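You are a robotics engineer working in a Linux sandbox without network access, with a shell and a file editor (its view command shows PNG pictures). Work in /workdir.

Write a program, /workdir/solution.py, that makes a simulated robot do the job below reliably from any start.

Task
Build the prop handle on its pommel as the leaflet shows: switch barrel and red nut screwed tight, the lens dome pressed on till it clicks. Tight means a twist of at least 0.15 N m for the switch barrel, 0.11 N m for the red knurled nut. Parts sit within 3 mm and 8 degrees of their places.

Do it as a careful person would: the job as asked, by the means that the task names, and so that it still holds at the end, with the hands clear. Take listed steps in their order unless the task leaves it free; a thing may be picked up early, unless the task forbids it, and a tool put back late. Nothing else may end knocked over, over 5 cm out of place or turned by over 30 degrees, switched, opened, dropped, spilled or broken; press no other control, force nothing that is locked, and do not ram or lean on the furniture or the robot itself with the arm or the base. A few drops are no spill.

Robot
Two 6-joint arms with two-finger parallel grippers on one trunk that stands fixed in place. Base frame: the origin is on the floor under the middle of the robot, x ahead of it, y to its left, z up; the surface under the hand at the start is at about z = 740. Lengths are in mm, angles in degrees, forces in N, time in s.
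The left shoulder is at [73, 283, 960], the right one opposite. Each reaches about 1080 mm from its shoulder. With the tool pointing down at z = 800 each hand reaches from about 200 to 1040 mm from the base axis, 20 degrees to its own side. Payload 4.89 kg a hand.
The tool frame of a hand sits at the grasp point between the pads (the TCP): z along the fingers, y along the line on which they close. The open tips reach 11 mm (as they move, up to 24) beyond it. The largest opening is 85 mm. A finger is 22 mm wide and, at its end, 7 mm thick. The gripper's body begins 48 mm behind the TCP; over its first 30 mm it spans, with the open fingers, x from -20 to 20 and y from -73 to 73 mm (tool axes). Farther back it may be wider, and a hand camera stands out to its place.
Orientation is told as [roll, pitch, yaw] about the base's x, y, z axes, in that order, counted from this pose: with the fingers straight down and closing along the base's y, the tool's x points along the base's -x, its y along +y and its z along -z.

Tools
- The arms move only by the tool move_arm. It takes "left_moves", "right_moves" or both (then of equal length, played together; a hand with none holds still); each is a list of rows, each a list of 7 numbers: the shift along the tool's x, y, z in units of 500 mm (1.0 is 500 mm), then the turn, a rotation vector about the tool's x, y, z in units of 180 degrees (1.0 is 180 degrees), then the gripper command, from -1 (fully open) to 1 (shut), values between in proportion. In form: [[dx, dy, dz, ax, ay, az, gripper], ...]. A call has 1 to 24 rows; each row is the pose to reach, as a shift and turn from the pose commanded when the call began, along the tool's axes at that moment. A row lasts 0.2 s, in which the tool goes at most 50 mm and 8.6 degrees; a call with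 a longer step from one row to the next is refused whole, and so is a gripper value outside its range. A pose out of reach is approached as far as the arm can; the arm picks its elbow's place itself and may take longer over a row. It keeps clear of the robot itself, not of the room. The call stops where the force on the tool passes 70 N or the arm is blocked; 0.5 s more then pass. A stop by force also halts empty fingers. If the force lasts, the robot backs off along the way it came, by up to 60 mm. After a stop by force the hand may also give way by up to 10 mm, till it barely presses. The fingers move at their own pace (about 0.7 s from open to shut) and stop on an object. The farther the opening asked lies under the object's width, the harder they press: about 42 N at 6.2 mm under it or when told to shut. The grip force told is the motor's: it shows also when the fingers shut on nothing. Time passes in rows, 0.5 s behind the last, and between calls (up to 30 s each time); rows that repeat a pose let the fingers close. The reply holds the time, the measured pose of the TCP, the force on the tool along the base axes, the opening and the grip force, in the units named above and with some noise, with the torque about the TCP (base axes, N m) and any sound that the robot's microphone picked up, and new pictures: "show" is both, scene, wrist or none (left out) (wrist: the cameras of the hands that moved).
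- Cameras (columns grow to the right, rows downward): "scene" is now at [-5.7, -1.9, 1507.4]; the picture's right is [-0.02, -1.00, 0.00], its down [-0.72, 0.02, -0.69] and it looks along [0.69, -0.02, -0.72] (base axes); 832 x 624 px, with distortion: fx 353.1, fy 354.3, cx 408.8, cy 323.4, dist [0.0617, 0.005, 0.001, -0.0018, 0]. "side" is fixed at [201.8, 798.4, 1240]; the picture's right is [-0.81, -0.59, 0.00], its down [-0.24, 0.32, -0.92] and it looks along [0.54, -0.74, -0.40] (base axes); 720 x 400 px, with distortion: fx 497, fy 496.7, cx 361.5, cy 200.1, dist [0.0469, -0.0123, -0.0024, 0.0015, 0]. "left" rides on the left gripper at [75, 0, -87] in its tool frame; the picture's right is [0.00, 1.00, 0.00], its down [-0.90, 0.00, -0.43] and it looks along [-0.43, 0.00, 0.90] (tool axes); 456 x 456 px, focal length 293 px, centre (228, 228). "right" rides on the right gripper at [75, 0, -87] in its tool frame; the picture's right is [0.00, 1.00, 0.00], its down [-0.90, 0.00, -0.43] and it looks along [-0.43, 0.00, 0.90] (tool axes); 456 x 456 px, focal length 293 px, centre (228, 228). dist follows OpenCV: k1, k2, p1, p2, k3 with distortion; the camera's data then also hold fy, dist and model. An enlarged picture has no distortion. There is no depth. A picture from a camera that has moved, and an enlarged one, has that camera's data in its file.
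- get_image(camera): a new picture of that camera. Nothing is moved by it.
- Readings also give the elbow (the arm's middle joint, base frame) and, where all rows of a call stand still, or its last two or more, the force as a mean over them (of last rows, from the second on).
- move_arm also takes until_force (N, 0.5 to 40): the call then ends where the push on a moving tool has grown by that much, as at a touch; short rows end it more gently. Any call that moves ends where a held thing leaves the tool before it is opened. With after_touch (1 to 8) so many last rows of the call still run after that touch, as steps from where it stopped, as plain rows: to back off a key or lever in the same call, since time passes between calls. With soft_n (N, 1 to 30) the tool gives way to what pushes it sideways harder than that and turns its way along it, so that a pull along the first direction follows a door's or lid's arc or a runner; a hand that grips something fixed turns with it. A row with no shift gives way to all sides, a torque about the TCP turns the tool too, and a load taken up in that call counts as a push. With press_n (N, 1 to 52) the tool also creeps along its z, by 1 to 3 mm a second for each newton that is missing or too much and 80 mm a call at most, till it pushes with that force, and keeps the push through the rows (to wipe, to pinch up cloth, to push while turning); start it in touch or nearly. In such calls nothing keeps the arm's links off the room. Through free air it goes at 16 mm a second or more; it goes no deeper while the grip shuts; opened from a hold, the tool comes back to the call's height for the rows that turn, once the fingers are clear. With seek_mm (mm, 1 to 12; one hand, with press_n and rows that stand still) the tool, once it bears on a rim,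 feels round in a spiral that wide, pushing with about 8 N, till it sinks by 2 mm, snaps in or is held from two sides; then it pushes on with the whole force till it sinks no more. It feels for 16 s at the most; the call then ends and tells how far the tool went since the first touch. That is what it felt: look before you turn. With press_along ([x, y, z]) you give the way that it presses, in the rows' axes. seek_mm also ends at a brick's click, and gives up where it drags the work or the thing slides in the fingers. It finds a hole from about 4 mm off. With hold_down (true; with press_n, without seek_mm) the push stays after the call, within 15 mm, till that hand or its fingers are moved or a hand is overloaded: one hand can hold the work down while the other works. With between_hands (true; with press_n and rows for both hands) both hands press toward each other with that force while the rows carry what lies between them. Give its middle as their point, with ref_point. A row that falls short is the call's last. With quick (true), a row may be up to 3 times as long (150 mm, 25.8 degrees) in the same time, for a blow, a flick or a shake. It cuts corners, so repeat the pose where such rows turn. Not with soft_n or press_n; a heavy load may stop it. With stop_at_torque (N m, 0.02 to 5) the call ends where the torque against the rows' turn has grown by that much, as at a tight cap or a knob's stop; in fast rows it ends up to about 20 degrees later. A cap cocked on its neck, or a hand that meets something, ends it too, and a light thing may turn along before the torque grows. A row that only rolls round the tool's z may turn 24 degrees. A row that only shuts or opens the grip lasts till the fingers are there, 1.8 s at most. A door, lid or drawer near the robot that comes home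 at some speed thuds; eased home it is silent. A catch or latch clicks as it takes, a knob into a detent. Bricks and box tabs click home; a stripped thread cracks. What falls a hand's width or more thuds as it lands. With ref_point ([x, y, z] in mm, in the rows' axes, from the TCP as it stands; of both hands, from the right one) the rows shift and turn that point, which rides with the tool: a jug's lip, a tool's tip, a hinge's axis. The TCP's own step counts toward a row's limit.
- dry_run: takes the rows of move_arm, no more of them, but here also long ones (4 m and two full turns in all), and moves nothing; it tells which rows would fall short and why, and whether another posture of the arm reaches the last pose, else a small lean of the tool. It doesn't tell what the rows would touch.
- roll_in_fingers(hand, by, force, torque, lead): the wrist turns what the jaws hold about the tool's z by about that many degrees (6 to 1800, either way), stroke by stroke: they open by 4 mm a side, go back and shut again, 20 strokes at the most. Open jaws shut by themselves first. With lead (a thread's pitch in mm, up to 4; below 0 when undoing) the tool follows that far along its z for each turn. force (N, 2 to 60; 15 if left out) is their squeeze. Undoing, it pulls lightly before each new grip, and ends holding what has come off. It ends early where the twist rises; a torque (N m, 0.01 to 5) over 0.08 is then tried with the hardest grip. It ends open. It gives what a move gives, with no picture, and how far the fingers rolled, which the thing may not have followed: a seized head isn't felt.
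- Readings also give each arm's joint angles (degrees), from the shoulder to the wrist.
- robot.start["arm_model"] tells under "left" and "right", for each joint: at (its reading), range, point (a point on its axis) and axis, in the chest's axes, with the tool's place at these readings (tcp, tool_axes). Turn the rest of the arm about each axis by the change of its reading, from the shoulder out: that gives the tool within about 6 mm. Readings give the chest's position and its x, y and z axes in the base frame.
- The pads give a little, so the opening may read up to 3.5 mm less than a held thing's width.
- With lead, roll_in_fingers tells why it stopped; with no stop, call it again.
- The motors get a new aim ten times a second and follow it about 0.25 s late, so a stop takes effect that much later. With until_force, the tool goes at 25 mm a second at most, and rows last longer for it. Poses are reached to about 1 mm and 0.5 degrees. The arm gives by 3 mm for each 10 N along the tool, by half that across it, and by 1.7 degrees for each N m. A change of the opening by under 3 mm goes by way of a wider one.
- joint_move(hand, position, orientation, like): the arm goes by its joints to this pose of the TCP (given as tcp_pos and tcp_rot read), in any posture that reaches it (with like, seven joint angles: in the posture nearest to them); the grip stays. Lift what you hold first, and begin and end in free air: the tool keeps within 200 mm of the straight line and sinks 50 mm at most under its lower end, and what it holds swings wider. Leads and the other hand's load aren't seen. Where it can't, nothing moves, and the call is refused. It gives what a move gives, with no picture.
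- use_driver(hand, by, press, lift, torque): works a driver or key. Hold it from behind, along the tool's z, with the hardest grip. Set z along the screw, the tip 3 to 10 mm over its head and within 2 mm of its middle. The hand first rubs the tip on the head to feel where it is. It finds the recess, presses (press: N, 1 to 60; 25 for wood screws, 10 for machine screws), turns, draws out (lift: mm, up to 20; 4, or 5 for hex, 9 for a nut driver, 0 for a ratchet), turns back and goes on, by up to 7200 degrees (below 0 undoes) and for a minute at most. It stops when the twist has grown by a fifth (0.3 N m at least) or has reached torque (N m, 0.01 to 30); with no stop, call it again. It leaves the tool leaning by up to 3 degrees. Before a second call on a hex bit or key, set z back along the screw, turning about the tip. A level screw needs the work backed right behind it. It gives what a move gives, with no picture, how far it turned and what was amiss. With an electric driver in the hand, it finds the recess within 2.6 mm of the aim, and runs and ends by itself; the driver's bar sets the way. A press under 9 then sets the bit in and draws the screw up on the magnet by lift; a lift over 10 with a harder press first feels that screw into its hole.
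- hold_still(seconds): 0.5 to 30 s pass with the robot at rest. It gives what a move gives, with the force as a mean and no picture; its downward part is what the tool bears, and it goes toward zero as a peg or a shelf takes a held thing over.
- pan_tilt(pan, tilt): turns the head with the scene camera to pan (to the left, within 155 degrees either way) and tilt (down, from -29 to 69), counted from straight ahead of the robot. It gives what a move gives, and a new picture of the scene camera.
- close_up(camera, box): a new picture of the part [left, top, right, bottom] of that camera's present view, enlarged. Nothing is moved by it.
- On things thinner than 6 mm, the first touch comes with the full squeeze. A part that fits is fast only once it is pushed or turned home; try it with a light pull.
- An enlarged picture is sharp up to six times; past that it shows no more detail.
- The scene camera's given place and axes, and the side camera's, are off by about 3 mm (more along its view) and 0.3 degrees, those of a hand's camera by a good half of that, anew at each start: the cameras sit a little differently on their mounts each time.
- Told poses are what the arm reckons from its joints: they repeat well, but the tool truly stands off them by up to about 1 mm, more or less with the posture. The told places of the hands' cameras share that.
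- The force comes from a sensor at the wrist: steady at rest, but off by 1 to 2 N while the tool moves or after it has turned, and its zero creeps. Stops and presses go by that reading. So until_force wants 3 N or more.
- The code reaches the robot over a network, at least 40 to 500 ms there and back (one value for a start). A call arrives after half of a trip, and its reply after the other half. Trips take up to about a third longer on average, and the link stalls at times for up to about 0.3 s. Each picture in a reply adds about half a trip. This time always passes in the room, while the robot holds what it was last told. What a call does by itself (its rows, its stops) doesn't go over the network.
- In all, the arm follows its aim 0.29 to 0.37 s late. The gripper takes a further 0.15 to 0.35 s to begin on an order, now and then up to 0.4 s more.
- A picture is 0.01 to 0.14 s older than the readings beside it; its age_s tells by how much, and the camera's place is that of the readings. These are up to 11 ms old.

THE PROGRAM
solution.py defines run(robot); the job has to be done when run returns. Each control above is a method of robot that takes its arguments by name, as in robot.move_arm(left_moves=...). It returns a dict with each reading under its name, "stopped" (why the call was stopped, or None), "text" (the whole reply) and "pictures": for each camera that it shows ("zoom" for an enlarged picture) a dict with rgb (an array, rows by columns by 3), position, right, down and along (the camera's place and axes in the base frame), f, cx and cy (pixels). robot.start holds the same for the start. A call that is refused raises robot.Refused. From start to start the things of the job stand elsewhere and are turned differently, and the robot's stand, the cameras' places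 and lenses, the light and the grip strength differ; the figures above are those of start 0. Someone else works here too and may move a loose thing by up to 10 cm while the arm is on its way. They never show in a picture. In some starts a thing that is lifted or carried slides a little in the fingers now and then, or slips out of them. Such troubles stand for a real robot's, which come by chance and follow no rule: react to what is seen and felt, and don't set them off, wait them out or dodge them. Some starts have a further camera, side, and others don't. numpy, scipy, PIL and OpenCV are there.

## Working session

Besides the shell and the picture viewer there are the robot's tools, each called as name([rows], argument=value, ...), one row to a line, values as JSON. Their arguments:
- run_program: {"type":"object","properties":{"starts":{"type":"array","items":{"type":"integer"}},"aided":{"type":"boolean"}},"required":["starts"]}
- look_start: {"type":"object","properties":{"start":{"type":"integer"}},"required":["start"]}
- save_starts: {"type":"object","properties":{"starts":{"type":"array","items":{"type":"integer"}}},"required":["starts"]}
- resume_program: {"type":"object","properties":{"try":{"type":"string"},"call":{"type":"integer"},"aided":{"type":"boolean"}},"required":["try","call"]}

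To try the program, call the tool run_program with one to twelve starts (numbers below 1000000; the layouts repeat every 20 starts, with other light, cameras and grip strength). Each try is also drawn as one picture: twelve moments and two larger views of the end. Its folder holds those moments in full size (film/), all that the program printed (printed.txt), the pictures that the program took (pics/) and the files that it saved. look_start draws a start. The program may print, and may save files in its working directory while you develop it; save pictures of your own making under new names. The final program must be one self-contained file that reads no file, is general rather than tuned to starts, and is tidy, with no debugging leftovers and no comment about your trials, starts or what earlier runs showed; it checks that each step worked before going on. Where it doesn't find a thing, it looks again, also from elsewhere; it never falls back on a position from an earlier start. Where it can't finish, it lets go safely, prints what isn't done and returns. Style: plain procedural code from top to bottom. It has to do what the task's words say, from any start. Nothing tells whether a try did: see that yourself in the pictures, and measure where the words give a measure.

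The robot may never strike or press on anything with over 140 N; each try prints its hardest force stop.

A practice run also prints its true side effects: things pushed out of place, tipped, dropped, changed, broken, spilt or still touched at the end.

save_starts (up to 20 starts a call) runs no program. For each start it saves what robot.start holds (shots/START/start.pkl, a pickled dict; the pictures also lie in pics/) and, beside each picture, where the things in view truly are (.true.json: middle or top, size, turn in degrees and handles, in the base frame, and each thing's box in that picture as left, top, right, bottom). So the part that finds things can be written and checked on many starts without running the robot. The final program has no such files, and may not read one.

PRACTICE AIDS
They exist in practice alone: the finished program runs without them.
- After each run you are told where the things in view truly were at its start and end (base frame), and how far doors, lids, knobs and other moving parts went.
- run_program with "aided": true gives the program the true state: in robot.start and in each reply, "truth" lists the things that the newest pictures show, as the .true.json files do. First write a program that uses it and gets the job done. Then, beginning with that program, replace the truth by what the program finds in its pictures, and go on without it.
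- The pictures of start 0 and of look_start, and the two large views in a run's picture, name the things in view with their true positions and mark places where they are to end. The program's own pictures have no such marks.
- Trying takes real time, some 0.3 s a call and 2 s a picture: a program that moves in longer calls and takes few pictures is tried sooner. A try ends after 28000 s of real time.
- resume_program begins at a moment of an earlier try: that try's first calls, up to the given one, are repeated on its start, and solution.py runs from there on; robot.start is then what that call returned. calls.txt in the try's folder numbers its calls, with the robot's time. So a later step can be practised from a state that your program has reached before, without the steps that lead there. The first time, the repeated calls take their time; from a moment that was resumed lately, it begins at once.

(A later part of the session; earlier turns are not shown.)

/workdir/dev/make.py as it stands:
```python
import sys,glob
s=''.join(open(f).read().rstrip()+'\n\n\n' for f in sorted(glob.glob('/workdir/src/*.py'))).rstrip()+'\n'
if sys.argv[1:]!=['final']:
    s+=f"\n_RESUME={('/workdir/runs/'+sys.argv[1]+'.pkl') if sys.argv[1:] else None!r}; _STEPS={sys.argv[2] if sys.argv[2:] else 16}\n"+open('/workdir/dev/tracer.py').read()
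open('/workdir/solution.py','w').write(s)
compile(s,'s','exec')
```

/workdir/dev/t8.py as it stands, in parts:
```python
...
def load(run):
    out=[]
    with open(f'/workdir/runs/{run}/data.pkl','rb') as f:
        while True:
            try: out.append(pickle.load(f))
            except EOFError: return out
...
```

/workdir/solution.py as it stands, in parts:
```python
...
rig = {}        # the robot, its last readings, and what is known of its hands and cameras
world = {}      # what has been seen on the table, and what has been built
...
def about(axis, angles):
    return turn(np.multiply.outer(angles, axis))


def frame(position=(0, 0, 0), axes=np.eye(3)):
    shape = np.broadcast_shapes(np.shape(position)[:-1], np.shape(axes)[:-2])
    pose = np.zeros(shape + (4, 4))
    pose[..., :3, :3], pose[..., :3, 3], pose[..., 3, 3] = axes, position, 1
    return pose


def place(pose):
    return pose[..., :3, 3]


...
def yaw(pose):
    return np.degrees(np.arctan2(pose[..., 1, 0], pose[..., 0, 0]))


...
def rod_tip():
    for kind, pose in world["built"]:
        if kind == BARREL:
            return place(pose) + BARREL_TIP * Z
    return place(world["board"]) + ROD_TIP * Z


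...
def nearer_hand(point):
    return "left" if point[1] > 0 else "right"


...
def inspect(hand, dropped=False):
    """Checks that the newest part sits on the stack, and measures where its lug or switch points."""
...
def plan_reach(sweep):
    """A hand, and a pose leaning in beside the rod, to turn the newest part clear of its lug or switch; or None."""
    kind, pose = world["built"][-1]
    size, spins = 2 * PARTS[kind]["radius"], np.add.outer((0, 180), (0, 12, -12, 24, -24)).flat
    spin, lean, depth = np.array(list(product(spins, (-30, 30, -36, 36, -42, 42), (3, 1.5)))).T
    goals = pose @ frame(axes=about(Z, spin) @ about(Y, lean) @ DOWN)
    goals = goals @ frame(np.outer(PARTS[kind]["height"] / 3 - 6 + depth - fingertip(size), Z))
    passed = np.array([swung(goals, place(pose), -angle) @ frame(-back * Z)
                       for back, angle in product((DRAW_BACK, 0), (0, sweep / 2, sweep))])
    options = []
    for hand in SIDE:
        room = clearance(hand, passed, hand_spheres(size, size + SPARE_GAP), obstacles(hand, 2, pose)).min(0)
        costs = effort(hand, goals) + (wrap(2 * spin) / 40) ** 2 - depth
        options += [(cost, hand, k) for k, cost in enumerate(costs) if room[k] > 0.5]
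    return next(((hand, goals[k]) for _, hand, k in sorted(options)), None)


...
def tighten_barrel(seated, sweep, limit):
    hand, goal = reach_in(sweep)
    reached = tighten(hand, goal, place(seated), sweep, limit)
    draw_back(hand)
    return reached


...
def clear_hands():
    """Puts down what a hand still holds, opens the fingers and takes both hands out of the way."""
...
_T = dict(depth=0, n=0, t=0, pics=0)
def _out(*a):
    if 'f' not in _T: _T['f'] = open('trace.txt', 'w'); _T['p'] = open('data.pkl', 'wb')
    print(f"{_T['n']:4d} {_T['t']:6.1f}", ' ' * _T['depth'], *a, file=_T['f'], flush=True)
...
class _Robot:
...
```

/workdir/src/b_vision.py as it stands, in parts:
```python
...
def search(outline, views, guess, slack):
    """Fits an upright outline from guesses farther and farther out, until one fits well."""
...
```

run_program(starts=[50,51,52,53,54,55,56,57,58,59,62])

```text
start 50: the program ran to its end; ended at 891 s after 531 calls; force stops 0; side effects: none; picture: runs/022_start50/film.png
truly, at the start (base frame, mm): belt collar middle [764.0, 415.0, 745.0], turned -22.0 degrees; leather grip ring middle [686.0, -59.0, 760.0], turned -29.0 degrees; brass spacer middle [578.0, 19.0, 755.0], turned -165.0 degrees; leather grip ring middle [844.0, 187.0, 758.0], turned -88.0 degrees; brass spacer middle [685.0, 100.0, 755.0], turned 60.0 degrees; leather grip ring middle [617.0, 261.0, 760.0], turned 34.0 degrees; brass spacer middle [515.0, 162.0, 744.0], turned 175.0 degrees; leather grip ring middle [724.0, 295.0, 760.0], turned 141.0 degrees; blue guard middle [815.0, 21.0, 755.0], turned -92.0 degrees; green light ring middle [573.0, -246.0, 755.0], turned -156.0 degrees; finned neck middle [630.0, -125.0, 758.0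], turned 65.0 degrees; white ring middle [554.0, -172.0, 753.0], turned -54.0 degrees; flared emitter middle [581.0, -371.0, 755.0], turned -108.0 degrees; switch barrel middle [600.0, -48.0, 806.0], turned 135.0 degrees; red knurled nut middle [678.0, -208.0, 757.0], turned 13.0 degrees; green lens dome middle [748.0, -228.0, 759.0], turned 177.0 degrees
truly, at the end (base frame, mm): belt collar middle [739.0, -8.0, 780.0], turned -90.0 degrees; leather grip ring middle [739.0, -2.0, 872.0], turned -29.0 degrees; brass spacer middle [738.0, -2.0, 859.0], turned -166.0 degrees; leather grip ring middle [738.0, -3.0, 846.0], turned -117.0 degrees; brass spacer middle [737.0, -3.0, 807.0], turned 43.0 degrees; leather grip ring middle [739.0, -2.0, 820.0], turned 1.0 degrees; brass spacer middle [738.0, -2.0, 833.0], turned 157.0 degrees; leather grip ring middle [739.0, -3.0, 794.0], turned 110.0 degrees; blue guard middle [738.0, -2.0, 885.0], turned -99.0 degrees; green light ring middle [739.0, -2.0, 933.0], turned -135.0 degrees; finned neck middle [738.0, -2.0, 944.0], turned 76.0 degrees; white ring middle [738.0, -2.0, 955.0], turned -34.0 degrees; flared emitter middle [739.0, -2.0, 968.0], turned -27.0 degrees; switch barrel middle [736.0, -2.0, 944.0], turned -92.0 degrees; red knurled nut middle [738.0, -2.0, 983.0], turned 4.0 degrees; green lens dome middle [738.0, -2.0, 1000.0], turned -166.0 degrees
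At the leather grip ring: the left arm was stopped: stopped in row 8 (left hand): the held thing left the tool; the commanded pose is now the measured one.
The switch barrel took a twist of 0.38 N m.
The red knurled nut took a twist of 0.32 N m.
The prop handle is built.

start 51: the program ran to its end; ended at 1806 s after 892 calls; force stops 0; side effects: none; picture: runs/022_start51/film.png
truly, at the start (base frame, mm): belt collar middle [589.0, -57.0, 756.0], turned -109.0 degrees; leather grip ring middle [806.0, 91.0, 749.0], turned -116.0 degrees; brass spacer middle [710.0, 153.0, 755.0], turned 14.0 degrees; leather grip ring middle [778.0, -102.0, 760.0], turned 133.0 degrees; brass spacer middle [535.0, 14.0, 755.0], turned -43.0 degrees; leather grip ring middle [508.0, 310.0, 757.0], turned -69.0 degrees; brass spacer middle [746.0, -9.0, 755.0], turned -10.0 degrees; leather grip ring middle [777.0, 303.0, 760.0], turned 146.0 degrees; blue guard middle [663.0, 66.0, 755.0], turned -39.0 degrees; green light ring middle [791.0, -168.0, 754.0], turned -55.0 degrees; finned neck middle [469.0, -294.0, 747.0], turned -11.0 degrees; white ring middle [540.0, -453.0, 744.0], turned -31.0 degrees; flared emitter middle [664.0, -452.0, 749.0], turned -144.0 degrees; switch barrel middle [486.0, -203.0, 795.0], turned -67.0 degrees; red knurled nut middle [666.0, -274.0, 757.0], turned 102.0 degrees; green lens dome middle [706.0, -249.0, 759.0], turned 87.0 degrees
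truly, at the end (base frame, mm): belt collar middle [689.0, -59.0, 780.0], turned -93.0 degrees; leather grip ring middle [689.0, -52.0, 871.0], turned -141.0 degrees; brass spacer middle [688.0, -52.0, 807.0], turned -15.0 degrees; leather grip ring middle [688.0, -53.0, 820.0], turned 126.0 degrees; brass spacer middle [688.0, -52.0, 833.0], turned -43.0 degrees; leather grip ring middle [690.0, -52.0, 845.0], turned -162.0 degrees; brass spacer middle [688.0, -52.0, 858.0], turned -25.0 degrees; leather grip ring middle [689.0, -52.0, 794.0], turned 113.0 degrees; blue guard middle [689.0, -52.0, 884.0], turned -51.0 degrees; green light ring middle [689.0, -51.0, 933.0], turned -37.0 degrees; finned neck middle [689.0, -51.0, 944.0], turned 10.0 degrees; white ring middle [688.0, -52.0, 955.0], turned 9.0 degrees; flared emitter middle [688.0, -52.0, 968.0], turned -105.0 degrees; switch barrel middle [687.0, -52.0, 944.0], turned -93.0 degrees; red knurled nut middle [689.0, -52.0, 983.0], turned 96.0 degrees; green lens dome middle [689.0, -52.0, 1000.0], turned 107.0 degrees
The switch barrel took a twist of 0.25 N m.
The switch barrel took a twist of 0.30 N m.
The switch barrel took a twist of 0.30 N m.
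The red knurled nut took a twist of 0.25 N m.
The prop handle is built.

start 52: the program ran to its end; ended at 1067 s after 538 calls; force stops 0; side effects: none; picture: runs/022_start52/film.png
truly, at the start (base frame, mm): belt collar middle [543.0, 227.0, 751.0], turned -162.0 degrees; leather grip ring middle [676.0, 404.0, 760.0], turned 167.0 degrees; brass spacer middle [730.0, 414.0, 752.0], turned 98.0 degrees; leather grip ring middle [708.0, -22.0, 760.0], turned 79.0 degrees; brass spacer middle [865.0, 217.0, 744.0], turned -8.0 degrees; leather grip ring middle [784.0, 203.0, 760.0], turned -8.0 degrees; brass spacer middle [831.0, 100.0, 755.0], turned 28.0 degrees; leather grip ring middle [668.0, -75.0, 760.0], turned 80.0 degrees; blue guard middle [852.0, -81.0, 751.0], turned 178.0 degrees; green light ring middle [772.0, -346.0, 744.0], turned -6.0 degrees; finned neck middle [642.0, -304.0, 758.0], turned -94.0 degrees; white ring middle [687.0, -153.0, 755.0], turned -167.0 degrees; flared emitter middle [769.0, -62.0, 760.0], turned 177.0 degrees; switch barrel middle [559.0, -263.0, 806.0], turned -179.0 degrees; red knurled nut middle [861.0, -245.0, 746.0], turned -6.0 degrees; green lens dome middle [566.0, -111.0, 759.0], turned -50.0 degrees
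truly, at the end (base frame, mm): belt collar middle [738.0, 42.0, 780.0], turned -90.0 degrees; leather grip ring middle [738.0, 48.0, 872.0], turned 133.0 degrees; brass spacer middle [738.0, 47.0, 859.0], turned 29.0 degrees; leather grip ring middle [739.0, 48.0, 820.0], turned 77.0 degrees; brass spacer middle [739.0, 48.0, 833.0], turned -27.0 degrees; leather grip ring middle [739.0, 48.0, 794.0], turned -23.0 degrees; brass spacer middle [738.0, 48.0, 807.0], turned 18.0 degrees; leather grip ring middle [739.0, 48.0, 846.0], turned 93.0 degrees; blue guard middle [738.0, 47.0, 885.0], turned -169.0 degrees; green light ring middle [738.0, 49.0, 933.0], turned 1.0 degrees; finned neck middle [738.0, 49.0, 944.0], turned -66.0 degrees; white ring middle [739.0, 48.0, 955.0], turned -157.0 degrees; flared emitter middle [738.0, 48.0, 968.0], turned -172.0 degrees; switch barrel middle [736.0, 48.0, 944.0], turned -90.0 degrees; red knurled nut middle [738.0, 48.0, 983.0], turned -4.0 degrees; green lens dome middle [738.0, 48.0, 1000.0], turned -45.0 degrees
At the leather grip ring: the left hand missed its hold.
The switch barrel took a twist of 0.25 N m.
The red knurled nut took a twist of 0.28 N m.
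The prop handle is built.

start 53: the program ran to its end; ended at 1515 s after 784 calls; force stops 0; side effects: none; picture: runs/022_start53/film.png
truly, at the start (base frame, mm): belt collar middle [704.0, 114.0, 756.0], turned -105.0 degrees; leather grip ring middle [638.0, 262.0, 760.0], turned -13.0 degrees; brass spacer middle [695.0, 222.0, 755.0], turned -112.0 degrees; leather grip ring middle [853.0, 240.0, 760.0], turned -38.0 degrees; brass spacer middle [638.0, -71.0, 755.0], turned 118.0 degrees; leather grip ring middle [717.0, -9.0, 760.0], turned -20.0 degrees; brass spacer middle [589.0, 165.0, 744.0], turned -49.0 degrees; leather grip ring middle [633.0, 11.0, 760.0], turned 176.0 degrees; blue guard middle [599.0, -245.0, 752.0], turned 13.0 degrees; green light ring middle [838.0, -73.0, 755.0], turned 127.0 degrees; finned neck middle [703.0, -75.0, 758.0], turned -33.0 degrees; white ring middle [913.0, -145.0, 744.0], turned -138.0 degrees; flared emitter middle [575.0, -115.0, 749.0], turned -166.0 degrees; switch barrel middle [761.0, -210.0, 806.0], turned 158.0 degrees; red knurled nut middle [843.0, -310.0, 757.0], turned -29.0 degrees; green lens dome middle [885.0, -20.0, 759.0], turned -4.0 degrees
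truly, at the end (base frame, mm): belt collar middle [788.0, -8.0, 780.0], turned -93.0 degrees; leather grip ring middle [789.0, -2.0, 846.0], turned -47.0 degrees; brass spacer middle [789.0, -2.0, 807.0], turned -133.0 degrees; leather grip ring middle [789.0, -3.0, 794.0], turned -61.0 degrees; brass spacer middle [788.0, -2.0, 833.0], turned 116.0 degrees; leather grip ring middle [789.0, -2.0, 871.0], turned -41.0 degrees; brass spacer middle [788.0, -2.0, 858.0], turned -70.0 degrees; leather grip ring middle [789.0, -2.0, 820.0], turned 164.0 degrees; blue guard middle [789.0, -2.0, 884.0], turned 20.0 degrees; green light ring middle [838.0, -73.0, 755.0], turned 127.0 degrees; finned neck middle [703.0, -75.0, 758.0], turned -33.0 degrees; white ring middle [913.0, -145.0, 744.0], turned -138.0 degrees; flared emitter middle [575.0, -115.0, 749.0], turned -166.0 degrees; switch barrel middle [789.0, 0.0, 944.0], turned 149.0 degrees; red knurled nut middle [843.0, -310.0, 757.0], turned -29.0 degrees; green lens dome middle [885.0, -20.0, 759.0], turned -4.0 degrees
At the brass spacer: the left hand missed its hold.
At the leather grip ring: the left arm was stopped: stopped in row 9 (left hand): the held thing left the tool; the commanded pose is now the measured one.
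At the blue guard: the right arm was stopped: stopped in row 4 (right hand): the held thing left the tool; the commanded pose is now the measured one.
The switch barrel took a twist of 0.30 N m.
At the switch barrel: the right hand has met something.
At the switch barrel: the right hand has met something.
At the switch barrel: the switch barrel does not show in its place.
At the switch barrel: the switch barrel does not show in its place.
At the switch barrel: the switch barrel does not show in its place.
At the switch barrel: the switch barrel does not show in its place.
At the switch barrel: the switch barrel does not show in its place.
At the switch barrel: the switch barrel does not show in its place.
Not done: switch barrel, green light ring, finned neck, white ring, flared emitter, red knurled nut, lens dome.

start 54: the program ran to its end; ended at 1723 s after 988 calls; force stops 0; side effects: sh dome is still touched; picture: runs/022_start54/film.png
truly, at the start (base frame, mm): belt collar middle [830.0, 349.0, 745.0], turned 133.0 degrees; leather grip ring middle [681.0, -104.0, 760.0], turned 22.0 degrees; brass spacer middle [656.0, -39.0, 755.0], turned -106.0 degrees; leather grip ring middle [873.0, 11.0, 760.0], turned 37.0 degrees; brass spacer middle [665.0, -159.0, 755.0], turned -3.0 degrees; leather grip ring middle [728.0, 327.0, 749.0], turned -76.0 degrees; brass spacer middle [902.0, 101.0, 750.0], turned 106.0 degrees; leather grip ring middle [807.0, -160.0, 760.0], turned -143.0 degrees; blue guard middle [559.0, -22.0, 744.0], turned -34.0 degrees; green light ring middle [692.0, -252.0, 755.0], turned 86.0 degrees; finned neck middle [748.0, -434.0, 747.0], turned -156.0 degrees; white ring middle [873.0, -59.0, 755.0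], turned 168.0 degrees; flared emitter middle [594.0, -213.0, 754.0], turned -28.0 degrees; switch barrel middle [688.0, 95.0, 806.0], turned -14.0 degrees; red knurled nut middle [669.0, -392.0, 757.0], turned -170.0 degrees; green lens dome middle [878.0, -107.0, 759.0], turned -70.0 degrees
truly, at the end (base frame, mm): belt collar middle [789.0, -59.0, 780.0], turned -90.0 degrees; leather grip ring middle [789.0, -52.0, 872.0], turned 28.0 degrees; brass spacer middle [788.0, -52.0, 807.0], turned -112.0 degrees; leather grip ring middle [789.0, -52.0, 794.0], turned 22.0 degrees; brass spacer middle [789.0, -52.0, 833.0], turned 2.0 degrees; leather grip ring middle [789.0, -52.0, 846.0], turned -131.0 degrees; brass spacer middle [788.0, -52.0, 859.0], turned 85.0 degrees; leather grip ring middle [789.0, -52.0, 820.0], turned -145.0 degrees; blue guard middle [789.0, -53.0, 885.0], turned -34.0 degrees; green light ring middle [788.0, -51.0, 933.0], turned 100.0 degrees; finned neck middle [789.0, -52.0, 945.0], turned -109.0 degrees; white ring middle [788.0, -52.0, 955.0], turned 153.0 degrees; flared emitter middle [787.0, -52.0, 968.0], turned -20.0 degrees; switch barrel middle [787.0, -52.0, 944.0], turned -105.0 degrees; red knurled nut middle [788.0, -52.0, 983.0], turned -167.0 degrees; green lens dome middle [879.0, -107.0, 805.0], turned -70.0 degrees
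At the leather grip ring: the right hand missed its hold.
At the switch barrel: the left arm fell short.
The switch barrel took a twist of 0.34 N m.
The switch barrel took a twist of 0.33 N m.
The switch barrel took a twist of 0.25 N m.
The barrel's switch faces 14 degrees away from the front.
At the white ring: the right arm has no free way.
At the white ring: the right arm has no free way.
At the white ring: the right arm has no free way.
The red knurled nut took a twist of 0.26 N m.
At the lens dome: the right arm has no free way.
At the lens dome: the right arm has no free way.
At the lens dome: the right arm has no free way.
At the lens dome: the right arm has no free way.
At the lens dome: the right arm has no free way.
At the lens dome: the right arm has no free way.
At the lens dome: the right arm has no free way.
At the lens dome: the right arm has no free way.
The hands are not clear: the right arm has no free way.
Not done: lens dome.

start 55: the program ran to its end; ended at 1476 s after 864 calls; force stops 0; side effects: none; picture: runs/022_start55/film.png
truly, at the start (base frame, mm): belt collar middle [798.0, 281.0, 756.0], turned 172.0 degrees; leather grip ring middle [550.0, -62.0, 757.0], turned 44.0 degrees; brass spacer middle [689.0, 459.0, 744.0], turned -145.0 degrees; leather grip ring middle [789.0, 402.0, 760.0], turned 110.0 degrees; brass spacer middle [726.0, 262.0, 755.0], turned 161.0 degrees; leather grip ring middle [682.0, 31.0, 760.0], turned 12.0 degrees; brass spacer middle [607.0, 192.0, 755.0], turned -152.0 degrees; leather grip ring middle [603.0, 26.0, 760.0], turned 32.0 degrees; blue guard middle [668.0, -357.0, 744.0], turned -158.0 degrees; green light ring middle [830.0, -81.0, 755.0], turned -24.0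 degrees; finned neck middle [828.0, -319.0, 755.0], turned 4.0 degrees; white ring middle [894.0, -246.0, 744.0], turned 35.0 degrees; flared emitter middle [651.0, 108.0, 760.0], turned 40.0 degrees; switch barrel middle [831.0, 0.0, 806.0], turned -159.0 degrees; red knurled nut middle [572.0, -304.0, 757.0], turned -16.0 degrees; green lens dome middle [652.0, -290.0, 759.0], turned 9.0 degrees
truly, at the end (base frame, mm): belt collar middle [738.0, 42.0, 780.0], turned -89.0 degrees; leather grip ring middle [739.0, 48.0, 872.0], turned 48.0 degrees; brass spacer middle [738.0, 47.0, 859.0], turned 169.0 degrees; leather grip ring middle [738.0, 49.0, 794.0], turned 67.0 degrees; brass spacer middle [738.0, 48.0, 807.0], turned 146.0 degrees; leather grip ring middle [739.0, 47.0, 846.0], turned 7.0 degrees; brass spacer middle [738.0, 48.0, 833.0], turned -165.0 degrees; leather grip ring middle [739.0, 48.0, 820.0], turned 30.0 degrees; blue guard middle [738.0, 48.0, 885.0], turned -122.0 degrees; green light ring middle [738.0, 48.0, 933.0], turned -28.0 degrees; finned neck middle [739.0, 47.0, 945.0], turned 73.0 degrees; white ring middle [738.0, 48.0, 955.0], turned 63.0 degrees; flared emitter middle [738.0, 48.0, 968.0], turned 37.0 degrees; switch barrel middle [736.0, 47.0, 944.0], turned -77.0 degrees; red knurled nut middle [738.0, 48.0, 983.0], turned -11.0 degrees; green lens dome middle [738.0, 48.0, 1000.0], turned 31.0 degrees
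At the brass spacer: the left arm was stopped: stopped in row 6 (left hand): the held thing left the tool; the commanded pose is now the measured one.
The switch barrel took a twist of 0.37 N m.
The switch barrel took a twist of 0.34 N m.
The switch barrel took a twist of 0.50 N m.
The barrel's switch faces 12 degrees away from the front.
The red knurled nut took a twist of 0.26 N m.
The prop handle is built.

start 56: the program ran to its end; ended at 887 s after 568 calls; force stops 0; side effects: none; picture: runs/022_start56/film.png
truly, at the start (base frame, mm): belt collar middle [486.0, 27.0, 745.0], turned -120.0 degrees; leather grip ring middle [596.0, 115.0, 760.0], turned -75.0 degrees; brass spacer middle [798.0, 294.0, 751.0], turned -34.0 degrees; leather grip ring middle [667.0, -134.0, 760.0], turned 155.0 degrees; brass spacer middle [664.0, 357.0, 744.0], turned 156.0 degrees; leather grip ring middle [502.0, 239.0, 757.0], turned -62.0 degrees; brass spacer middle [714.0, 25.0, 755.0], turned -123.0 degrees; leather grip ring middle [571.0, 55.0, 760.0], turned -97.0 degrees; blue guard middle [481.0, -91.0, 744.0], turned 23.0 degrees; green light ring middle [524.0, -372.0, 755.0], turned 82.0 degrees; finned neck middle [744.0, -107.0, 758.0], turned -21.0 degrees; white ring middle [725.0, -415.0, 753.0], turned 14.0 degrees; flared emitter middle [820.0, -380.0, 749.0], turned -9.0 degrees; switch barrel middle [782.0, -194.0, 806.0], turned -122.0 degrees; red knurled nut middle [615.0, -411.0, 757.0], turned 68.0 degrees; green lens dome middle [598.0, -90.0, 759.0], turned 83.0 degrees
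truly, at the end (base frame, mm): belt collar middle [688.0, -58.0, 780.0], turned -90.0 degrees; leather grip ring middle [689.0, -53.0, 820.0], turned -94.0 degrees; brass spacer middle [689.0, -52.0, 859.0], turned -59.0 degrees; leather grip ring middle [687.0, -52.0, 794.0], turned 156.0 degrees; brass spacer middle [688.0, -52.0, 833.0], turned 111.0 degrees; leather grip ring middle [688.0, -52.0, 872.0], turned -74.0 degrees; brass spacer middle [688.0, -52.0, 807.0], turned -133.0 degrees; leather grip ring middle [689.0, -52.0, 846.0], turned -110.0 degrees; blue guard middle [689.0, -52.0, 885.0], turned 17.0 degrees; green light ring middle [689.0, -52.0, 933.0], turned 116.0 degrees; finned neck middle [688.0, -53.0, 945.0], turned -2.0 degrees; white ring middle [674.0, -290.0, 766.0], turned 12.0 degrees; flared emitter middle [820.0, -380.0, 749.0], turned -9.0 degrees; switch barrel middle [686.0, -52.0, 944.0], turned -89.0 degrees; red knurled nut middle [615.0, -411.0, 757.0], turned 68.0 degrees; green lens dome middle [598.0, -90.0, 759.0], turned 83.0 degrees
The switch barrel took a twist of 0.32 N m.
At the white ring: the right arm was stopped: stopped in row 11 (right hand): the held thing left the tool; the commanded pose is now the measured one.
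At the white ring: the white ring is not where it was seen.
At the white ring: the white ring is not where it was seen.
At the white ring: no white ring is in sight.
At the white ring: the white ring is not where it was seen.
At the white ring: the white ring is not where it was seen.
At the white ring: no white ring is in sight.
At the white ring: the white ring is not where it was seen.
Not done: white ring, flared emitter, red knurled nut, lens dome.

start 57: the program ran to its end; ended at 1938 s after 1048 calls; force stops 0; side effects: none; picture: runs/022_start57/film.png
truly, at the start (base frame, mm): belt collar middle [651.0, 259.0, 756.0], turned -17.0 degrees; leather grip ring middle [772.0, 330.0, 760.0], turned -104.0 degrees; brass spacer middle [816.0, 258.0, 755.0], turned 92.0 degrees; leather grip ring middle [702.0, 191.0, 760.0], turned 72.0 degrees; brass spacer middle [688.0, 395.0, 755.0], turned 118.0 degrees; leather grip ring middle [850.0, 318.0, 755.0], turned 102.0 degrees; brass spacer middle [555.0, 319.0, 754.0], turned -85.0 degrees; leather grip ring middle [614.0, 419.0, 756.0], turned 9.0 degrees; blue guard middle [651.0, -326.0, 751.0], turned -9.0 degrees; green light ring middle [552.0, 5.0, 753.0], turned 17.0 degrees; finned neck middle [717.0, 128.0, 758.0], turned 78.0 degrees; white ring middle [726.0, -44.0, 755.0], turned 72.0 degrees; flared emitter middle [824.0, 29.0, 760.0], turned 43.0 degrees; switch barrel middle [523.0, -111.0, 795.0], turned -14.0 degrees; red knurled nut middle [912.0, -238.0, 746.0], turned -133.0 degrees; green lens dome middle [562.0, -192.0, 759.0], turned -81.0 degrees
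truly, at the end (base frame, mm): belt collar middle [738.0, 43.0, 780.0], turned -93.0 degrees; leather grip ring middle [739.0, 48.0, 794.0], turned -128.0 degrees; brass spacer middle [739.0, 49.0, 807.0], turned 60.0 degrees; leather grip ring middle [739.0, 48.0, 820.0], turned 54.0 degrees; brass spacer middle [738.0, 48.0, 833.0], turned 81.0 degrees; leather grip ring middle [739.0, 48.0, 871.0], turned 67.0 degrees; brass spacer middle [739.0, 48.0, 858.0], turned -103.0 degrees; leather grip ring middle [739.0, 49.0, 845.0], turned -67.0 degrees; blue guard middle [739.0, 48.0, 884.0], turned -8.0 degrees; green light ring middle [739.0, 49.0, 933.0], turned 9.0 degrees; finned neck middle [738.0, 48.0, 944.0], turned 75.0 degrees; white ring middle [738.0, 49.0, 955.0], turned 75.0 degrees; flared emitter middle [738.0, 49.0, 968.0], turned 46.0 degrees; switch barrel middle [736.0, 49.0, 944.0], turned -94.0 degrees; red knurled nut middle [738.0, 48.0, 983.0], turned -132.0 degrees; green lens dome middle [738.0, 48.0, 1000.0], turned -63.0 degrees
At the blue guard: the right arm was stopped: stopped in row 5 (right hand): the held thing left the tool; the commanded pose is now the measured one.
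The switch barrel took a twist of 0.31 N m.
The switch barrel took a twist of 0.30 N m.
The switch barrel took a twist of 0.34 N m.
The red knurled nut took a twist of 0.26 N m.
The prop handle is built.

start 58: the program ran to its end; ended at 1094 s after 623 calls; force stops 0; side effects: none; picture: runs/022_start58/film.png
truly, at the start (base frame, mm): belt collar middle [483.0, 16.0, 745.0], turned -91.0 degrees; leather grip ring middle [580.0, 186.0, 760.0], turned 100.0 degrees; brass spacer middle [546.0, 250.0, 755.0], turned -169.0 degrees; leather grip ring middle [495.0, -132.0, 755.0], turned -34.0 degrees; brass spacer middle [489.0, 191.0, 744.0], turned -159.0 degrees; leather grip ring middle [622.0, 112.0, 760.0], turned 137.0 degrees; brass spacer middle [487.0, 266.0, 744.0], turned -130.0 degrees; leather grip ring middle [467.0, 78.0, 749.0], turned -49.0 degrees; blue guard middle [747.0, -465.0, 754.0], turned -14.0 degrees; green light ring middle [526.0, -386.0, 755.0], turned 17.0 degrees; finned neck middle [701.0, -279.0, 758.0], turned -84.0 degrees; white ring middle [570.0, -259.0, 755.0], turned -122.0 degrees; flared emitter middle [784.0, -230.0, 760.0], turned -5.0 degrees; switch barrel middle [651.0, -197.0, 806.0], turned 18.0 degrees; red knurled nut middle [558.0, -134.0, 757.0], turned 125.0 degrees; green lens dome middle [558.0, -456.0, 759.0], turned 77.0 degrees
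truly, at the end (base frame, mm): belt collar middle [689.0, -108.0, 780.0], turned -89.0 degrees; leather grip ring middle [688.0, -102.0, 794.0], turned 73.0 degrees; brass spacer middle [688.0, -102.0, 859.0], turned 158.0 degrees; leather grip ring middle [689.0, -101.0, 872.0], turned -40.0 degrees; brass spacer middle [688.0, -102.0, 833.0], turned 170.0 degrees; leather grip ring middle [689.0, -102.0, 846.0], turned 117.0 degrees; brass spacer middle [688.0, -102.0, 807.0], turned -166.0 degrees; leather grip ring middle [689.0, -102.0, 820.0], turned -62.0 degrees; blue guard middle [688.0, -102.0, 885.0], turned 33.0 degrees; green light ring middle [688.0, -102.0, 933.0], turned 49.0 degrees; finned neck middle [688.0, -102.0, 944.0], turned -75.0 degrees; white ring middle [688.0, -101.0, 955.0], turned -113.0 degrees; flared emitter middle [688.0, -102.0, 968.0], turned 3.0 degrees; switch barrel middle [686.0, -102.0, 944.0], turned -90.0 degrees; red knurled nut middle [688.0, -102.0, 983.0], turned 104.0 degrees; green lens dome middle [688.0, -102.0, 1000.0], turned 113.0 degrees
The switch barrel took a twist of 0.30 N m.
The red knurled nut took a twist of 0.20 N m.
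The prop handle is built.

start 59: the program ran to its end; ended at 1147 s after 656 calls; force stops 0; side effects: none; picture: runs/022_start59/film.png
truly, at the start (base frame, mm): belt collar middle [789.0, 244.0, 756.0], turned 55.0 degrees; leather grip ring middle [492.0, 329.0, 754.0], turned 123.0 degrees; brass spacer middle [504.0, -20.0, 753.0], turned 73.0 degrees; leather grip ring middle [578.0, 26.0, 760.0], turned -90.0 degrees; brass spacer middle [780.0, 355.0, 755.0], turned -177.0 degrees; leather grip ring middle [716.0, 440.0, 749.0], turned 119.0 degrees; brass spacer middle [678.0, 134.0, 755.0], turned -117.0 degrees; leather grip ring middle [606.0, 368.0, 760.0], turned -110.0 degrees; blue guard middle [604.0, 115.0, 755.0], turned -142.0 degrees; green light ring middle [640.0, -110.0, 755.0], turned -131.0 degrees; finned neck middle [502.0, -167.0, 756.0], turned -61.0 degrees; white ring middle [610.0, -325.0, 750.0], turned 31.0 degrees; flared emitter middle [740.0, -278.0, 760.0], turned -38.0 degrees; switch barrel middle [436.0, -264.0, 757.0], turned -91.0 degrees; red knurled nut middle [784.0, -29.0, 757.0], turned 93.0 degrees; green lens dome middle [693.0, -11.0, 759.0], turned -39.0 degrees
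truly, at the end (base frame, mm): belt collar middle [688.0, 42.0, 780.0], turned -90.0 degrees; leather grip ring middle [689.0, 48.0, 872.0], turned 82.0 degrees; brass spacer middle [688.0, 48.0, 859.0], turned 57.0 degrees; leather grip ring middle [689.0, 47.0, 820.0], turned -93.0 degrees; brass spacer middle [688.0, 48.0, 833.0], turned 140.0 degrees; leather grip ring middle [689.0, 48.0, 794.0], turned 73.0 degrees; brass spacer middle [688.0, 48.0, 807.0], turned -146.0 degrees; leather grip ring middle [689.0, 47.0, 846.0], turned -150.0 degrees; blue guard middle [688.0, 48.0, 885.0], turned -159.0 degrees; green light ring middle [689.0, 47.0, 933.0], turned -125.0 degrees; finned neck middle [688.0, 48.0, 944.0], turned -48.0 degrees; white ring middle [688.0, 48.0, 955.0], turned 98.0 degrees; flared emitter middle [688.0, 48.0, 968.0], turned -17.0 degrees; switch barrel middle [686.0, 48.0, 944.0], turned -89.0 degrees; red knurled nut middle [688.0, 48.0, 983.0], turned 82.0 degrees; green lens dome middle [688.0, 48.0, 1000.0], turned -37.0 degrees
At the switch barrel: the right arm fell short.
The switch barrel took a twist of 0.28 N m.
The red knurled nut took a twist of 0.24 N m.
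The prop handle is built.

start 62: the program ran to its end; ended at 1524 s after 890 calls; force stops 0; side effects: none; picture: runs/022_start62/film.png
truly, at the start (base frame, mm): belt collar middle [571.0, 354.0, 745.0], turned 16.0 degrees; leather grip ring middle [776.0, -130.0, 760.0], turned 103.0 degrees; brass spacer middle [634.0, 220.0, 755.0], turned 144.0 degrees; leather grip ring middle [552.0, 97.0, 760.0], turned -39.0 degrees; brass spacer middle [469.0, -89.0, 744.0], turned -90.0 degrees; leather grip ring middle [754.0, 169.0, 760.0], turned 106.0 degrees; brass spacer middle [763.0, 16.0, 755.0], turned 11.0 degrees; leather grip ring middle [647.0, 109.0, 760.0], turned 69.0 degrees; blue guard middle [591.0, -92.0, 755.0], turned -140.0 degrees; green light ring middle [481.0, -299.0, 744.0], turned -72.0 degrees; finned neck middle [579.0, -431.0, 747.0], turned -62.0 degrees; white ring middle [690.0, -115.0, 755.0], turned -65.0 degrees; flared emitter middle [654.0, -365.0, 760.0], turned -165.0 degrees; switch barrel middle [761.0, -210.0, 806.0], turned -79.0 degrees; red knurled nut middle [657.0, -194.0, 757.0], turned -142.0 degrees; green lens dome middle [724.0, -424.0, 753.0], turned -69.0 degrees
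truly, at the end (base frame, mm): belt collar middle [688.0, -59.0, 780.0], turned -90.0 degrees; leather grip ring middle [689.0, -52.0, 794.0], turned 105.0 degrees; brass spacer middle [688.0, -52.0, 833.0], turned 112.0 degrees; leather grip ring middle [689.0, -52.0, 872.0], turned -53.0 degrees; brass spacer middle [688.0, -51.0, 859.0], turned -98.0 degrees; leather grip ring middle [688.0, -52.0, 820.0], turned 90.0 degrees; brass spacer middle [688.0, -52.0, 807.0], turned 5.0 degrees; leather grip ring middle [689.0, -52.0, 846.0], turned 53.0 degrees; blue guard middle [688.0, -52.0, 885.0], turned -138.0 degrees; green light ring middle [689.0, -52.0, 933.0], turned -48.0 degrees; finned neck middle [689.0, -52.0, 945.0], turned -9.0 degrees; white ring middle [689.0, -52.0, 955.0], turned -64.0 degrees; flared emitter middle [689.0, -52.0, 968.0], turned -137.0 degrees; switch barrel middle [686.0, -52.0, 944.0], turned -92.0 degrees; red knurled nut middle [688.0, -52.0, 983.0], turned -150.0 degrees; green lens dome middle [688.0, -52.0, 1000.0], turned 11.0 degrees
The switch barrel took a twist of 0.32 N m.
The switch barrel took a twist of 0.29 N m.
The switch barrel took a twist of 0.30 N m.
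The red knurled nut took a twist of 0.25 N m.
The prop handle is built.
```

```bash
cd /workdir; cp -r src /tmp/src_022; cat > dev/bar.py <<'E'
import sys,re
for r in sys.argv[1:]:
    out=[];on=False;grip=None
    for l in open(f'/workdir/runs/{r}/trace.txt'):
        if 'build switch' in l: on=True
        if 'build green' in l: break
        if not on: continue
        if 'thread_on' in l: out=['ON-'+l.split()[-1][0]]
        m=re.search(r'find_marker.* y(-?\d+)> ([\d.]+)',l)
        if m and float(m[2])>.3: out.append('y%d'%(int(m[1])%360))
        m=re.search(r'tighten (-?[\d.]+)',l)
        if m: out.append('T%.2f'%float(m[1]))
        m=re.search(r'restart_thread \w+ (\S+) (\S+)',l)
        if m: out.append('\n     RE%d'%float(m[2]))
        m=re.search(r'reach_in (\S+)',l)
        if m and float(m[1])>0: out.append('s%d'%float(m[1]))
        if 'run_down' in l: out.append('rd')
        if '!!' in l: out.append('!!')
        m=re.search(r' grip [\d.]+ ([\d.]+)',l)
        if m: grip=m[1]
    print(r,'grip',grip,*out)
E
python dev/bar.py 022_start{50,51,52,53,54,55,56,57,58,59,62}
```

```text
022_start50 grip 43.8 ON-l rd y192 s15 T0.38 y178
022_start51 grip 44.1 ON-r rd y172 s45 T0.25 y130 
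     RE222 y130 y172 y216 y262 rd y200 s23 T0.17 y178 s45 T0.30 y146 
     RE262 y146 y190 y234 y280 rd y236 s45 T0.25 y194 s17 T0.30 y178
022_start52 grip 38.6 ON-r rd y200 s23 T0.25 y182
022_start53 grip 21.8 ON-r rd y192 s15 T0.09 rd y178 s45 T0.21 y136 s45 T0.30 y108 
     RE244 y108 y140 y184 y228 !! rd y140 s45 T0.21 y100 s45 T0.30 !! rd !! rd !! rd !! rd !! rd !! rd !!
022_start54 grip 24.9 ON-l !! rd y220 s43 T0.34 y190 s13 T0.27 y190 s13 T0.27 y188 
     RE152 y188 y218 y264 y308 rd y328 s45 T0.05 rd y188 s11 T0.20 y176 s45 T0.33 y168 
     RE170 y168 y212 y254 y300 rd y190 s13 T0.11 y178 s45 T0.25 y166
022_start55 grip 43.8 ON-l rd y212 s35 T0.37 y190 s13 T0.32 y188 s11 T0.28 y188 
     RE152 y188 y220 y266 y310 rd y166 s45 T0.34 y144 
     RE194 y144 y188 y234 y278 rd y218 s41 T0.50 y192
022_start56 grip 21.1 ON-r rd y216 s39 T0.18 y188 s11 T0.13 y188 s11 T0.11 y188 s45 T0.32 y180
022_start57 grip 38.4 ON-r rd y234 s45 T0.11 y190 s13 T0.14 y178 s45 T0.22 y134 s45 T0.31 y126 
     RE226 y126 y170 y214 y258 rd y216 s39 T0.23 y178 s45 T0.30 y160 
     RE252 y160 y204 y248 y294 rd y74 s45 T0.04 rd y244 s45 T0.24 y200 s23 T0.34 y182
022_start58 grip 21.3 ON-r rd y216 s39 T0.22 y188 s11 T0.17 y188 s11 T0.18 y186 s45 T0.30 y182
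022_start59 grip 25.7 ON-r rd y236 s45 T0.14 y202 s25 T0.17 y190 s13 T0.08 y188 s11 T0.14 y188 s45 T0.28 y182
022_start62 grip 30.7 ON-r rd y218 s41 T0.32 y190 s13 T0.20 y190 s13 T0.18 y190 
     RE150 y190 y222 y266 y310 rd y174 s45 T0.29 y154 
     RE182 y154 y186 y232 y276 rd y200 s23 T0.23 y184 s45 T0.30 y178
```

```bash
cd /workdir; for s in 56 50 51; do echo == $s; awk '/build switch barrel/,/build green/' runs/022_start$s/trace.txt | grep -E 'tighten|find_marker|feel.* t(29|3|4)[0-9.]*v' | sed -E 's/err \[.*//; s/tighten ([0-9.]{4})[0-9]* /T \1 /; s/ 0\./ ./g; s/-0\./-./g; s/,//g' | cut -c1-260 | tail -13; done; ls runs/022_start51/state* runs/022_start50/state* | tr '\n' ' '; grep -n 'build green' runs/022_start5[01]/trace.txt
```

```text
== 56
 288  472.5    find_marker #288 switch barrel -> (<689.3 -52.7 908.5 t0.1 y-144> .57)
 292  481.0    feel 0 <684.3 -56.5 920.4 t30.0v y-144> 
 318  512.1   T .18 [-.01 -.02 .01 -.01 .01 -.01 .02 -.02 .03 -.01 .02 .01 .02 .0 .0 -.01 .09 .07 .11 .14 .13 .16 .22 .21 .2 .19 .17 .15 .24 .04 .04 .03]
 321  514.9    find_marker #321 switch barrel -> (<689.1 -52.5 908.8 t0.1 y-172> .59)
 323  520.0    feel 0 <682.9 -53.1 919.9 t30.0v y-172> 
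 340  540.0   T .13 [0.04 .02 -.01 -.01 -.03 -.02 .19 .06 .08 .18 .01 -.0 .03]
 343  542.8    find_marker #343 switch barrel -> (<689.1 -52.8 908.8 t0.1 y-172> .59)
 345  548.1    feel 0 <682.6 -53.7 919.1 t30.1v y-172> 
 362  568.7   T .11 [0.03 .05 .03 .02 .02 .01 .17 .12 .09 .22 .04 .04 .06]
 365  571.4    find_marker #365 switch barrel -> (<688.9 -52.7 908.6 t0.2 y-172> .59)
 367  576.7    feel 0 <682.5 -54.0 919.4 t29.6v y-172> 
 387  601.8   T .32 [0.05 .01 .03 -.04 -.04 -.03 .16 .04 .06 .28 .27 .29 .39 .02 .03 .01]
 390  604.8    find_marker #390 switch barrel -> (<689.0 -52.8 908.7 t0.1 y180> .59)
== 50
 242  384.8    find_marker #242 switch barrel -> (<599.1 -48.8 770.4 t0.0 y-34> .00)
 246  394.6    find_marker #246 switch barrel -> (<599.0 -49.6 770.4 t0.0 y42> .56)
 308  521.2    find_marker #308 switch barrel -> (<738.5 -2.2 908.4 t0.1 y-168> .59)
 311  527.9    feel 0 <733.6 -3.2 920.2 t30.2v y-168> 
 329  550.3   T .37 [-.07 -.06 -.05 -.06 -.06 -.06 .01 -.05 .02 -.07 .01 .02 .02 .04 .03 .04 .23 .25 .33 .37 .42 .01 .01 .02]
 332  553.1    find_marker #332 switch barrel -> (<738.5 -2.2 908.4 t0.1 y178> .59)
== 51
 505 1015.2     find_marker #505 switch barrel -> (<689.3 -51.9 908.5 t0.1 y-170> .59)
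 507 1021.5      feel 0 <683.3 -54.0 918.7 t30.0v y-170> 
 514 1036.8     find_marker #514 switch barrel -> (<689.4 -52.2 908.6 t0.1 y-126> .52)
 517 1045.8      feel 0 <685.9 -57.4 919.6 t29.8v y-126> 
 524 1061.8     find_marker #524 switch barrel -> (<689.7 -52.1 909.1 t0.0 y-126> .00)
 526 1065.5     find_marker #526 switch barrel -> (<689.4 -51.6 909.1 t0.0 y-80> .58)
 607 1262.1    find_marker #607 switch barrel -> (<689.8 -52.0 908.8 t0.1 y-124> .52)
 611 1273.5    feel 0 <685.9 -57.3 919.5 t29.8v y-124> 
 639 1317.4   T .24 [0.1 .11 .1 .11 .14 .12 .19 .1 .18 .1 -.02 -.01 -.03 .02 .02 .03 .25 .15 .19 .17 .17 .24 .21 .2 .28 .29 .24 .26 .27 .29 .27 .04 .01 .04]
 643 1322.3    find_marker #643 switch barrel -> (<689.6 -52.2 908.5 t0.1 y-166> .59)
 645 1328.8    feel 0 <683.4 -54.0 918.7 t30.1v y-166> 
 664 1357.7   T .30 [-.0 -.0 .02 -.03 -.01 -.0 .21 .23 .31 .29 .29 .29 -.02 -.01 -.02]
 667 1361.1    find_marker #667 switch barrel -> (<689.6 -52.0 908.6 t0.1 y178> .59)
runs/022_start50/state110.pkl runs/022_start50/state130.pkl runs/022_start50/state152.pkl runs/022_start50/state172.pkl runs/022_start50/state194.pkl runs/022_start50/state20.pkl runs/022_start50/state218.pkl runs/022_start50/state239.pkl runs/022_start50/state332.pkl runs/022_start50/state354.pkl runs/022_start50/state375.pkl runs/022_start50/state399.pkl runs/022_start50/state421.pkl runs/022_start50/state508.pkl runs/022_start50/state51.pkl runs/022_start50/state72.pkl runs/022_start50/state94.pkl runs/022_start51/state117.pkl runs/022_start51/state139.pkl runs/022_start51/state162.pkl runs/022_start51/state183.pkl runs/022_start51/state20.pkl runs/022_start51/state203.pkl runs/022_start51/state225.pkl runs/022_start51/state52.pkl runs/022_start51/state667.pkl runs/022_start51/state705.pkl runs/022_start51/state726.pkl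 runs/022_start51/state73.pkl runs/022_start51/state748.pkl runs/022_start51/state770.pkl runs/022_start51/state858.pkl runs/022_start51/state94.pkl runs/022_start50/trace.txt:276: 332  553.1  build green light ring
runs/022_start51/trace.txt:403: 667 1361.1  build green light ring
```

```bash
cd /workdir && python dev/make.py 022_start51/state667 && sed -i 's/(-30, 30, -36, 36, -42, 42), (3, 1.5)/(-30, 30, -36, 36, -42, 42, -54, 54, -62, 62), (3, 1.5)/' solution.py && cat >> solution.py <<'E'

def run(robot):
  _out('start')
  try:
    f = _RESUME if robot.start['t'] > 1000 else '/workdir/runs/022_start50/state332.pkl'
    r, w = _pk.load(open(f, 'rb')); _T['n'] = 700; robot = _Robot(robot)
    rig.update(r, robot=robot, reply=robot.hold_still(seconds=.5)); world.update(w); hand = nearer_hand(rod_tip())
    b = world['built']; b[-1], b[-2] = b[-2], b[-1]
    try:
        b[-1] = b[-1][0], frame(place(b[-1][1]), about(Z, 180))
        print('guard', tighten_barrel(b[-1][1], 20, 0.7))
    except RuntimeError as e: print(e)
    b[-1], b[-2] = b[-2], b[-1]
    for k in range(6):
        seated = inspect(hand); t = tighten_barrel(seated, 45, 0.95); print(round(yaw(seated) % 360), round(t, 2), rig['heard'])
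        if t > 0.85 or 'crack' in rig['heard']: break
    print(round(yaw(inspect(hand)) % 360))
    clear_hands()
  except Exception: _out(_tb.format_exc())
E
```

```text
(no output)
```

resume_program(try="022_start51", call=667)

```text
start 51: the program ran to its end; ended at 1590 s after 132 calls; force stops 0; side effects: none; picture: runs/023_start51/film.png
truly, at the start (base frame, mm): belt collar middle [589.0, -57.0, 756.0], turned -109.0 degrees; leather grip ring middle [806.0, 91.0, 749.0], turned -116.0 degrees; brass spacer middle [710.0, 153.0, 755.0], turned 14.0 degrees; leather grip ring middle [778.0, -102.0, 760.0], turned 133.0 degrees; brass spacer middle [535.0, 14.0, 755.0], turned -43.0 degrees; leather grip ring middle [508.0, 310.0, 757.0], turned -69.0 degrees; brass spacer middle [746.0, -9.0, 755.0], turned -10.0 degrees; leather grip ring middle [777.0, 303.0, 760.0], turned 146.0 degrees; blue guard middle [663.0, 66.0, 755.0], turned -39.0 degrees; green light ring middle [791.0, -168.0, 754.0], turned -55.0 degrees; finned neck middle [469.0, -294.0, 747.0], turned -11.0 degrees; white ring middle [540.0, -453.0, 744.0], turned -31.0 degrees; flared emitter middle [664.0, -452.0, 749.0], turned -144.0 degrees; switch barrel middle [486.0, -203.0, 795.0], turned -67.0 degrees; red knurled nut middle [666.0, -274.0, 757.0], turned 102.0 degrees; green lens dome middle [706.0, -249.0, 759.0], turned 87.0 degrees
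truly, at the end (base frame, mm): belt collar middle [687.0, -58.0, 780.0], turned -112.0 degrees; leather grip ring middle [689.0, -52.0, 871.0], turned -166.0 degrees; brass spacer middle [688.0, -52.0, 806.0], turned -37.0 degrees; leather grip ring middle [688.0, -52.0, 819.0], turned 104.0 degrees; brass spacer middle [688.0, -52.0, 832.0], turned -65.0 degrees; leather grip ring middle [690.0, -52.0, 845.0], turned 175.0 degrees; brass spacer middle [688.0, -52.0, 858.0], turned -49.0 degrees; leather grip ring middle [689.0, -52.0, 793.0], turned 92.0 degrees; blue guard middle [689.0, -52.0, 884.0], turned -77.0 degrees; green light ring middle [800.0, -168.0, 751.0], turned -53.0 degrees; finned neck middle [469.0, -294.0, 747.0], turned -11.0 degrees; white ring middle [540.0, -453.0, 744.0], turned -31.0 degrees; flared emitter middle [664.0, -452.0, 749.0], turned -144.0 degrees; switch barrel middle [688.0, -50.0, 944.0], turned -170.0 degrees; red knurled nut middle [666.0, -274.0, 757.0], turned 102.0 degrees; green lens dome middle [706.0, -249.0, 759.0], turned 87.0 degrees
guard 0.5105135516705546
160 0.47 
130 0.71 
102 1.15 
102
```

```bash
cd /workdir; grep -E 'tighten|find_marker|>>|!!' runs/023_start51/trace.txt | sed -E 's/err \[.*//; s/tighten ([0-9.]{4})[0-9]* /T \1 /; s/ 0\./ ./g; s/-0\./-./g; s/,//g' | cut -c1-260
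```

```text
 724 1401.6  T .51 [0.03 .01 .03 .02 .0 -.02 .45 .51 .5 .49 .54 .52 .48 -.01 .01 .02]
 728 1406.8   find_marker #728 switch barrel -> (<689.5 -51.7 908.2 t0.1 y160> .58)
 759 1460.4  T .47 [0.13 .12 .13 .01 .01 .01 .3 .37 .16 .23 .26 .45 .44 .5 .32 .53 .51 .53 .56 .6 .59 .12 .12 .13]
 763 1467.3   find_marker #763 switch barrel -> (<689.5 -52.0 908.6 t0.1 y130> .59)
 793 1518.2  T .71 [0.04 .03 .04 -.04 -.03 -.04 .54 .5 .54 .52 .5 .62 .61 .46 .37 .37 .13 .19 .51 .69 .83 .04 .05 .05]
 797 1525.7   find_marker #797 switch barrel -> (<689.8 -52.2 908.1 t0.0 y102> .52)
 823 1571.8    >> right hand out of reach approached as far as the arm can: row 1 (row 1: the arm can't take that pose from this posture; short by .0 mm and 3.0 degre
 826 1576.0  T 1.15 [0.03 .05 .04 .0 .01 .01 .39 .36 .15 .28 .47 .86 .62 .64 .61 .54 .54 1.16 1.22 .05 .01 .02]
 830 1583.9   find_marker #830 switch barrel -> (<689.8 -52.2 908.0 t0.0 y102> .51)
```

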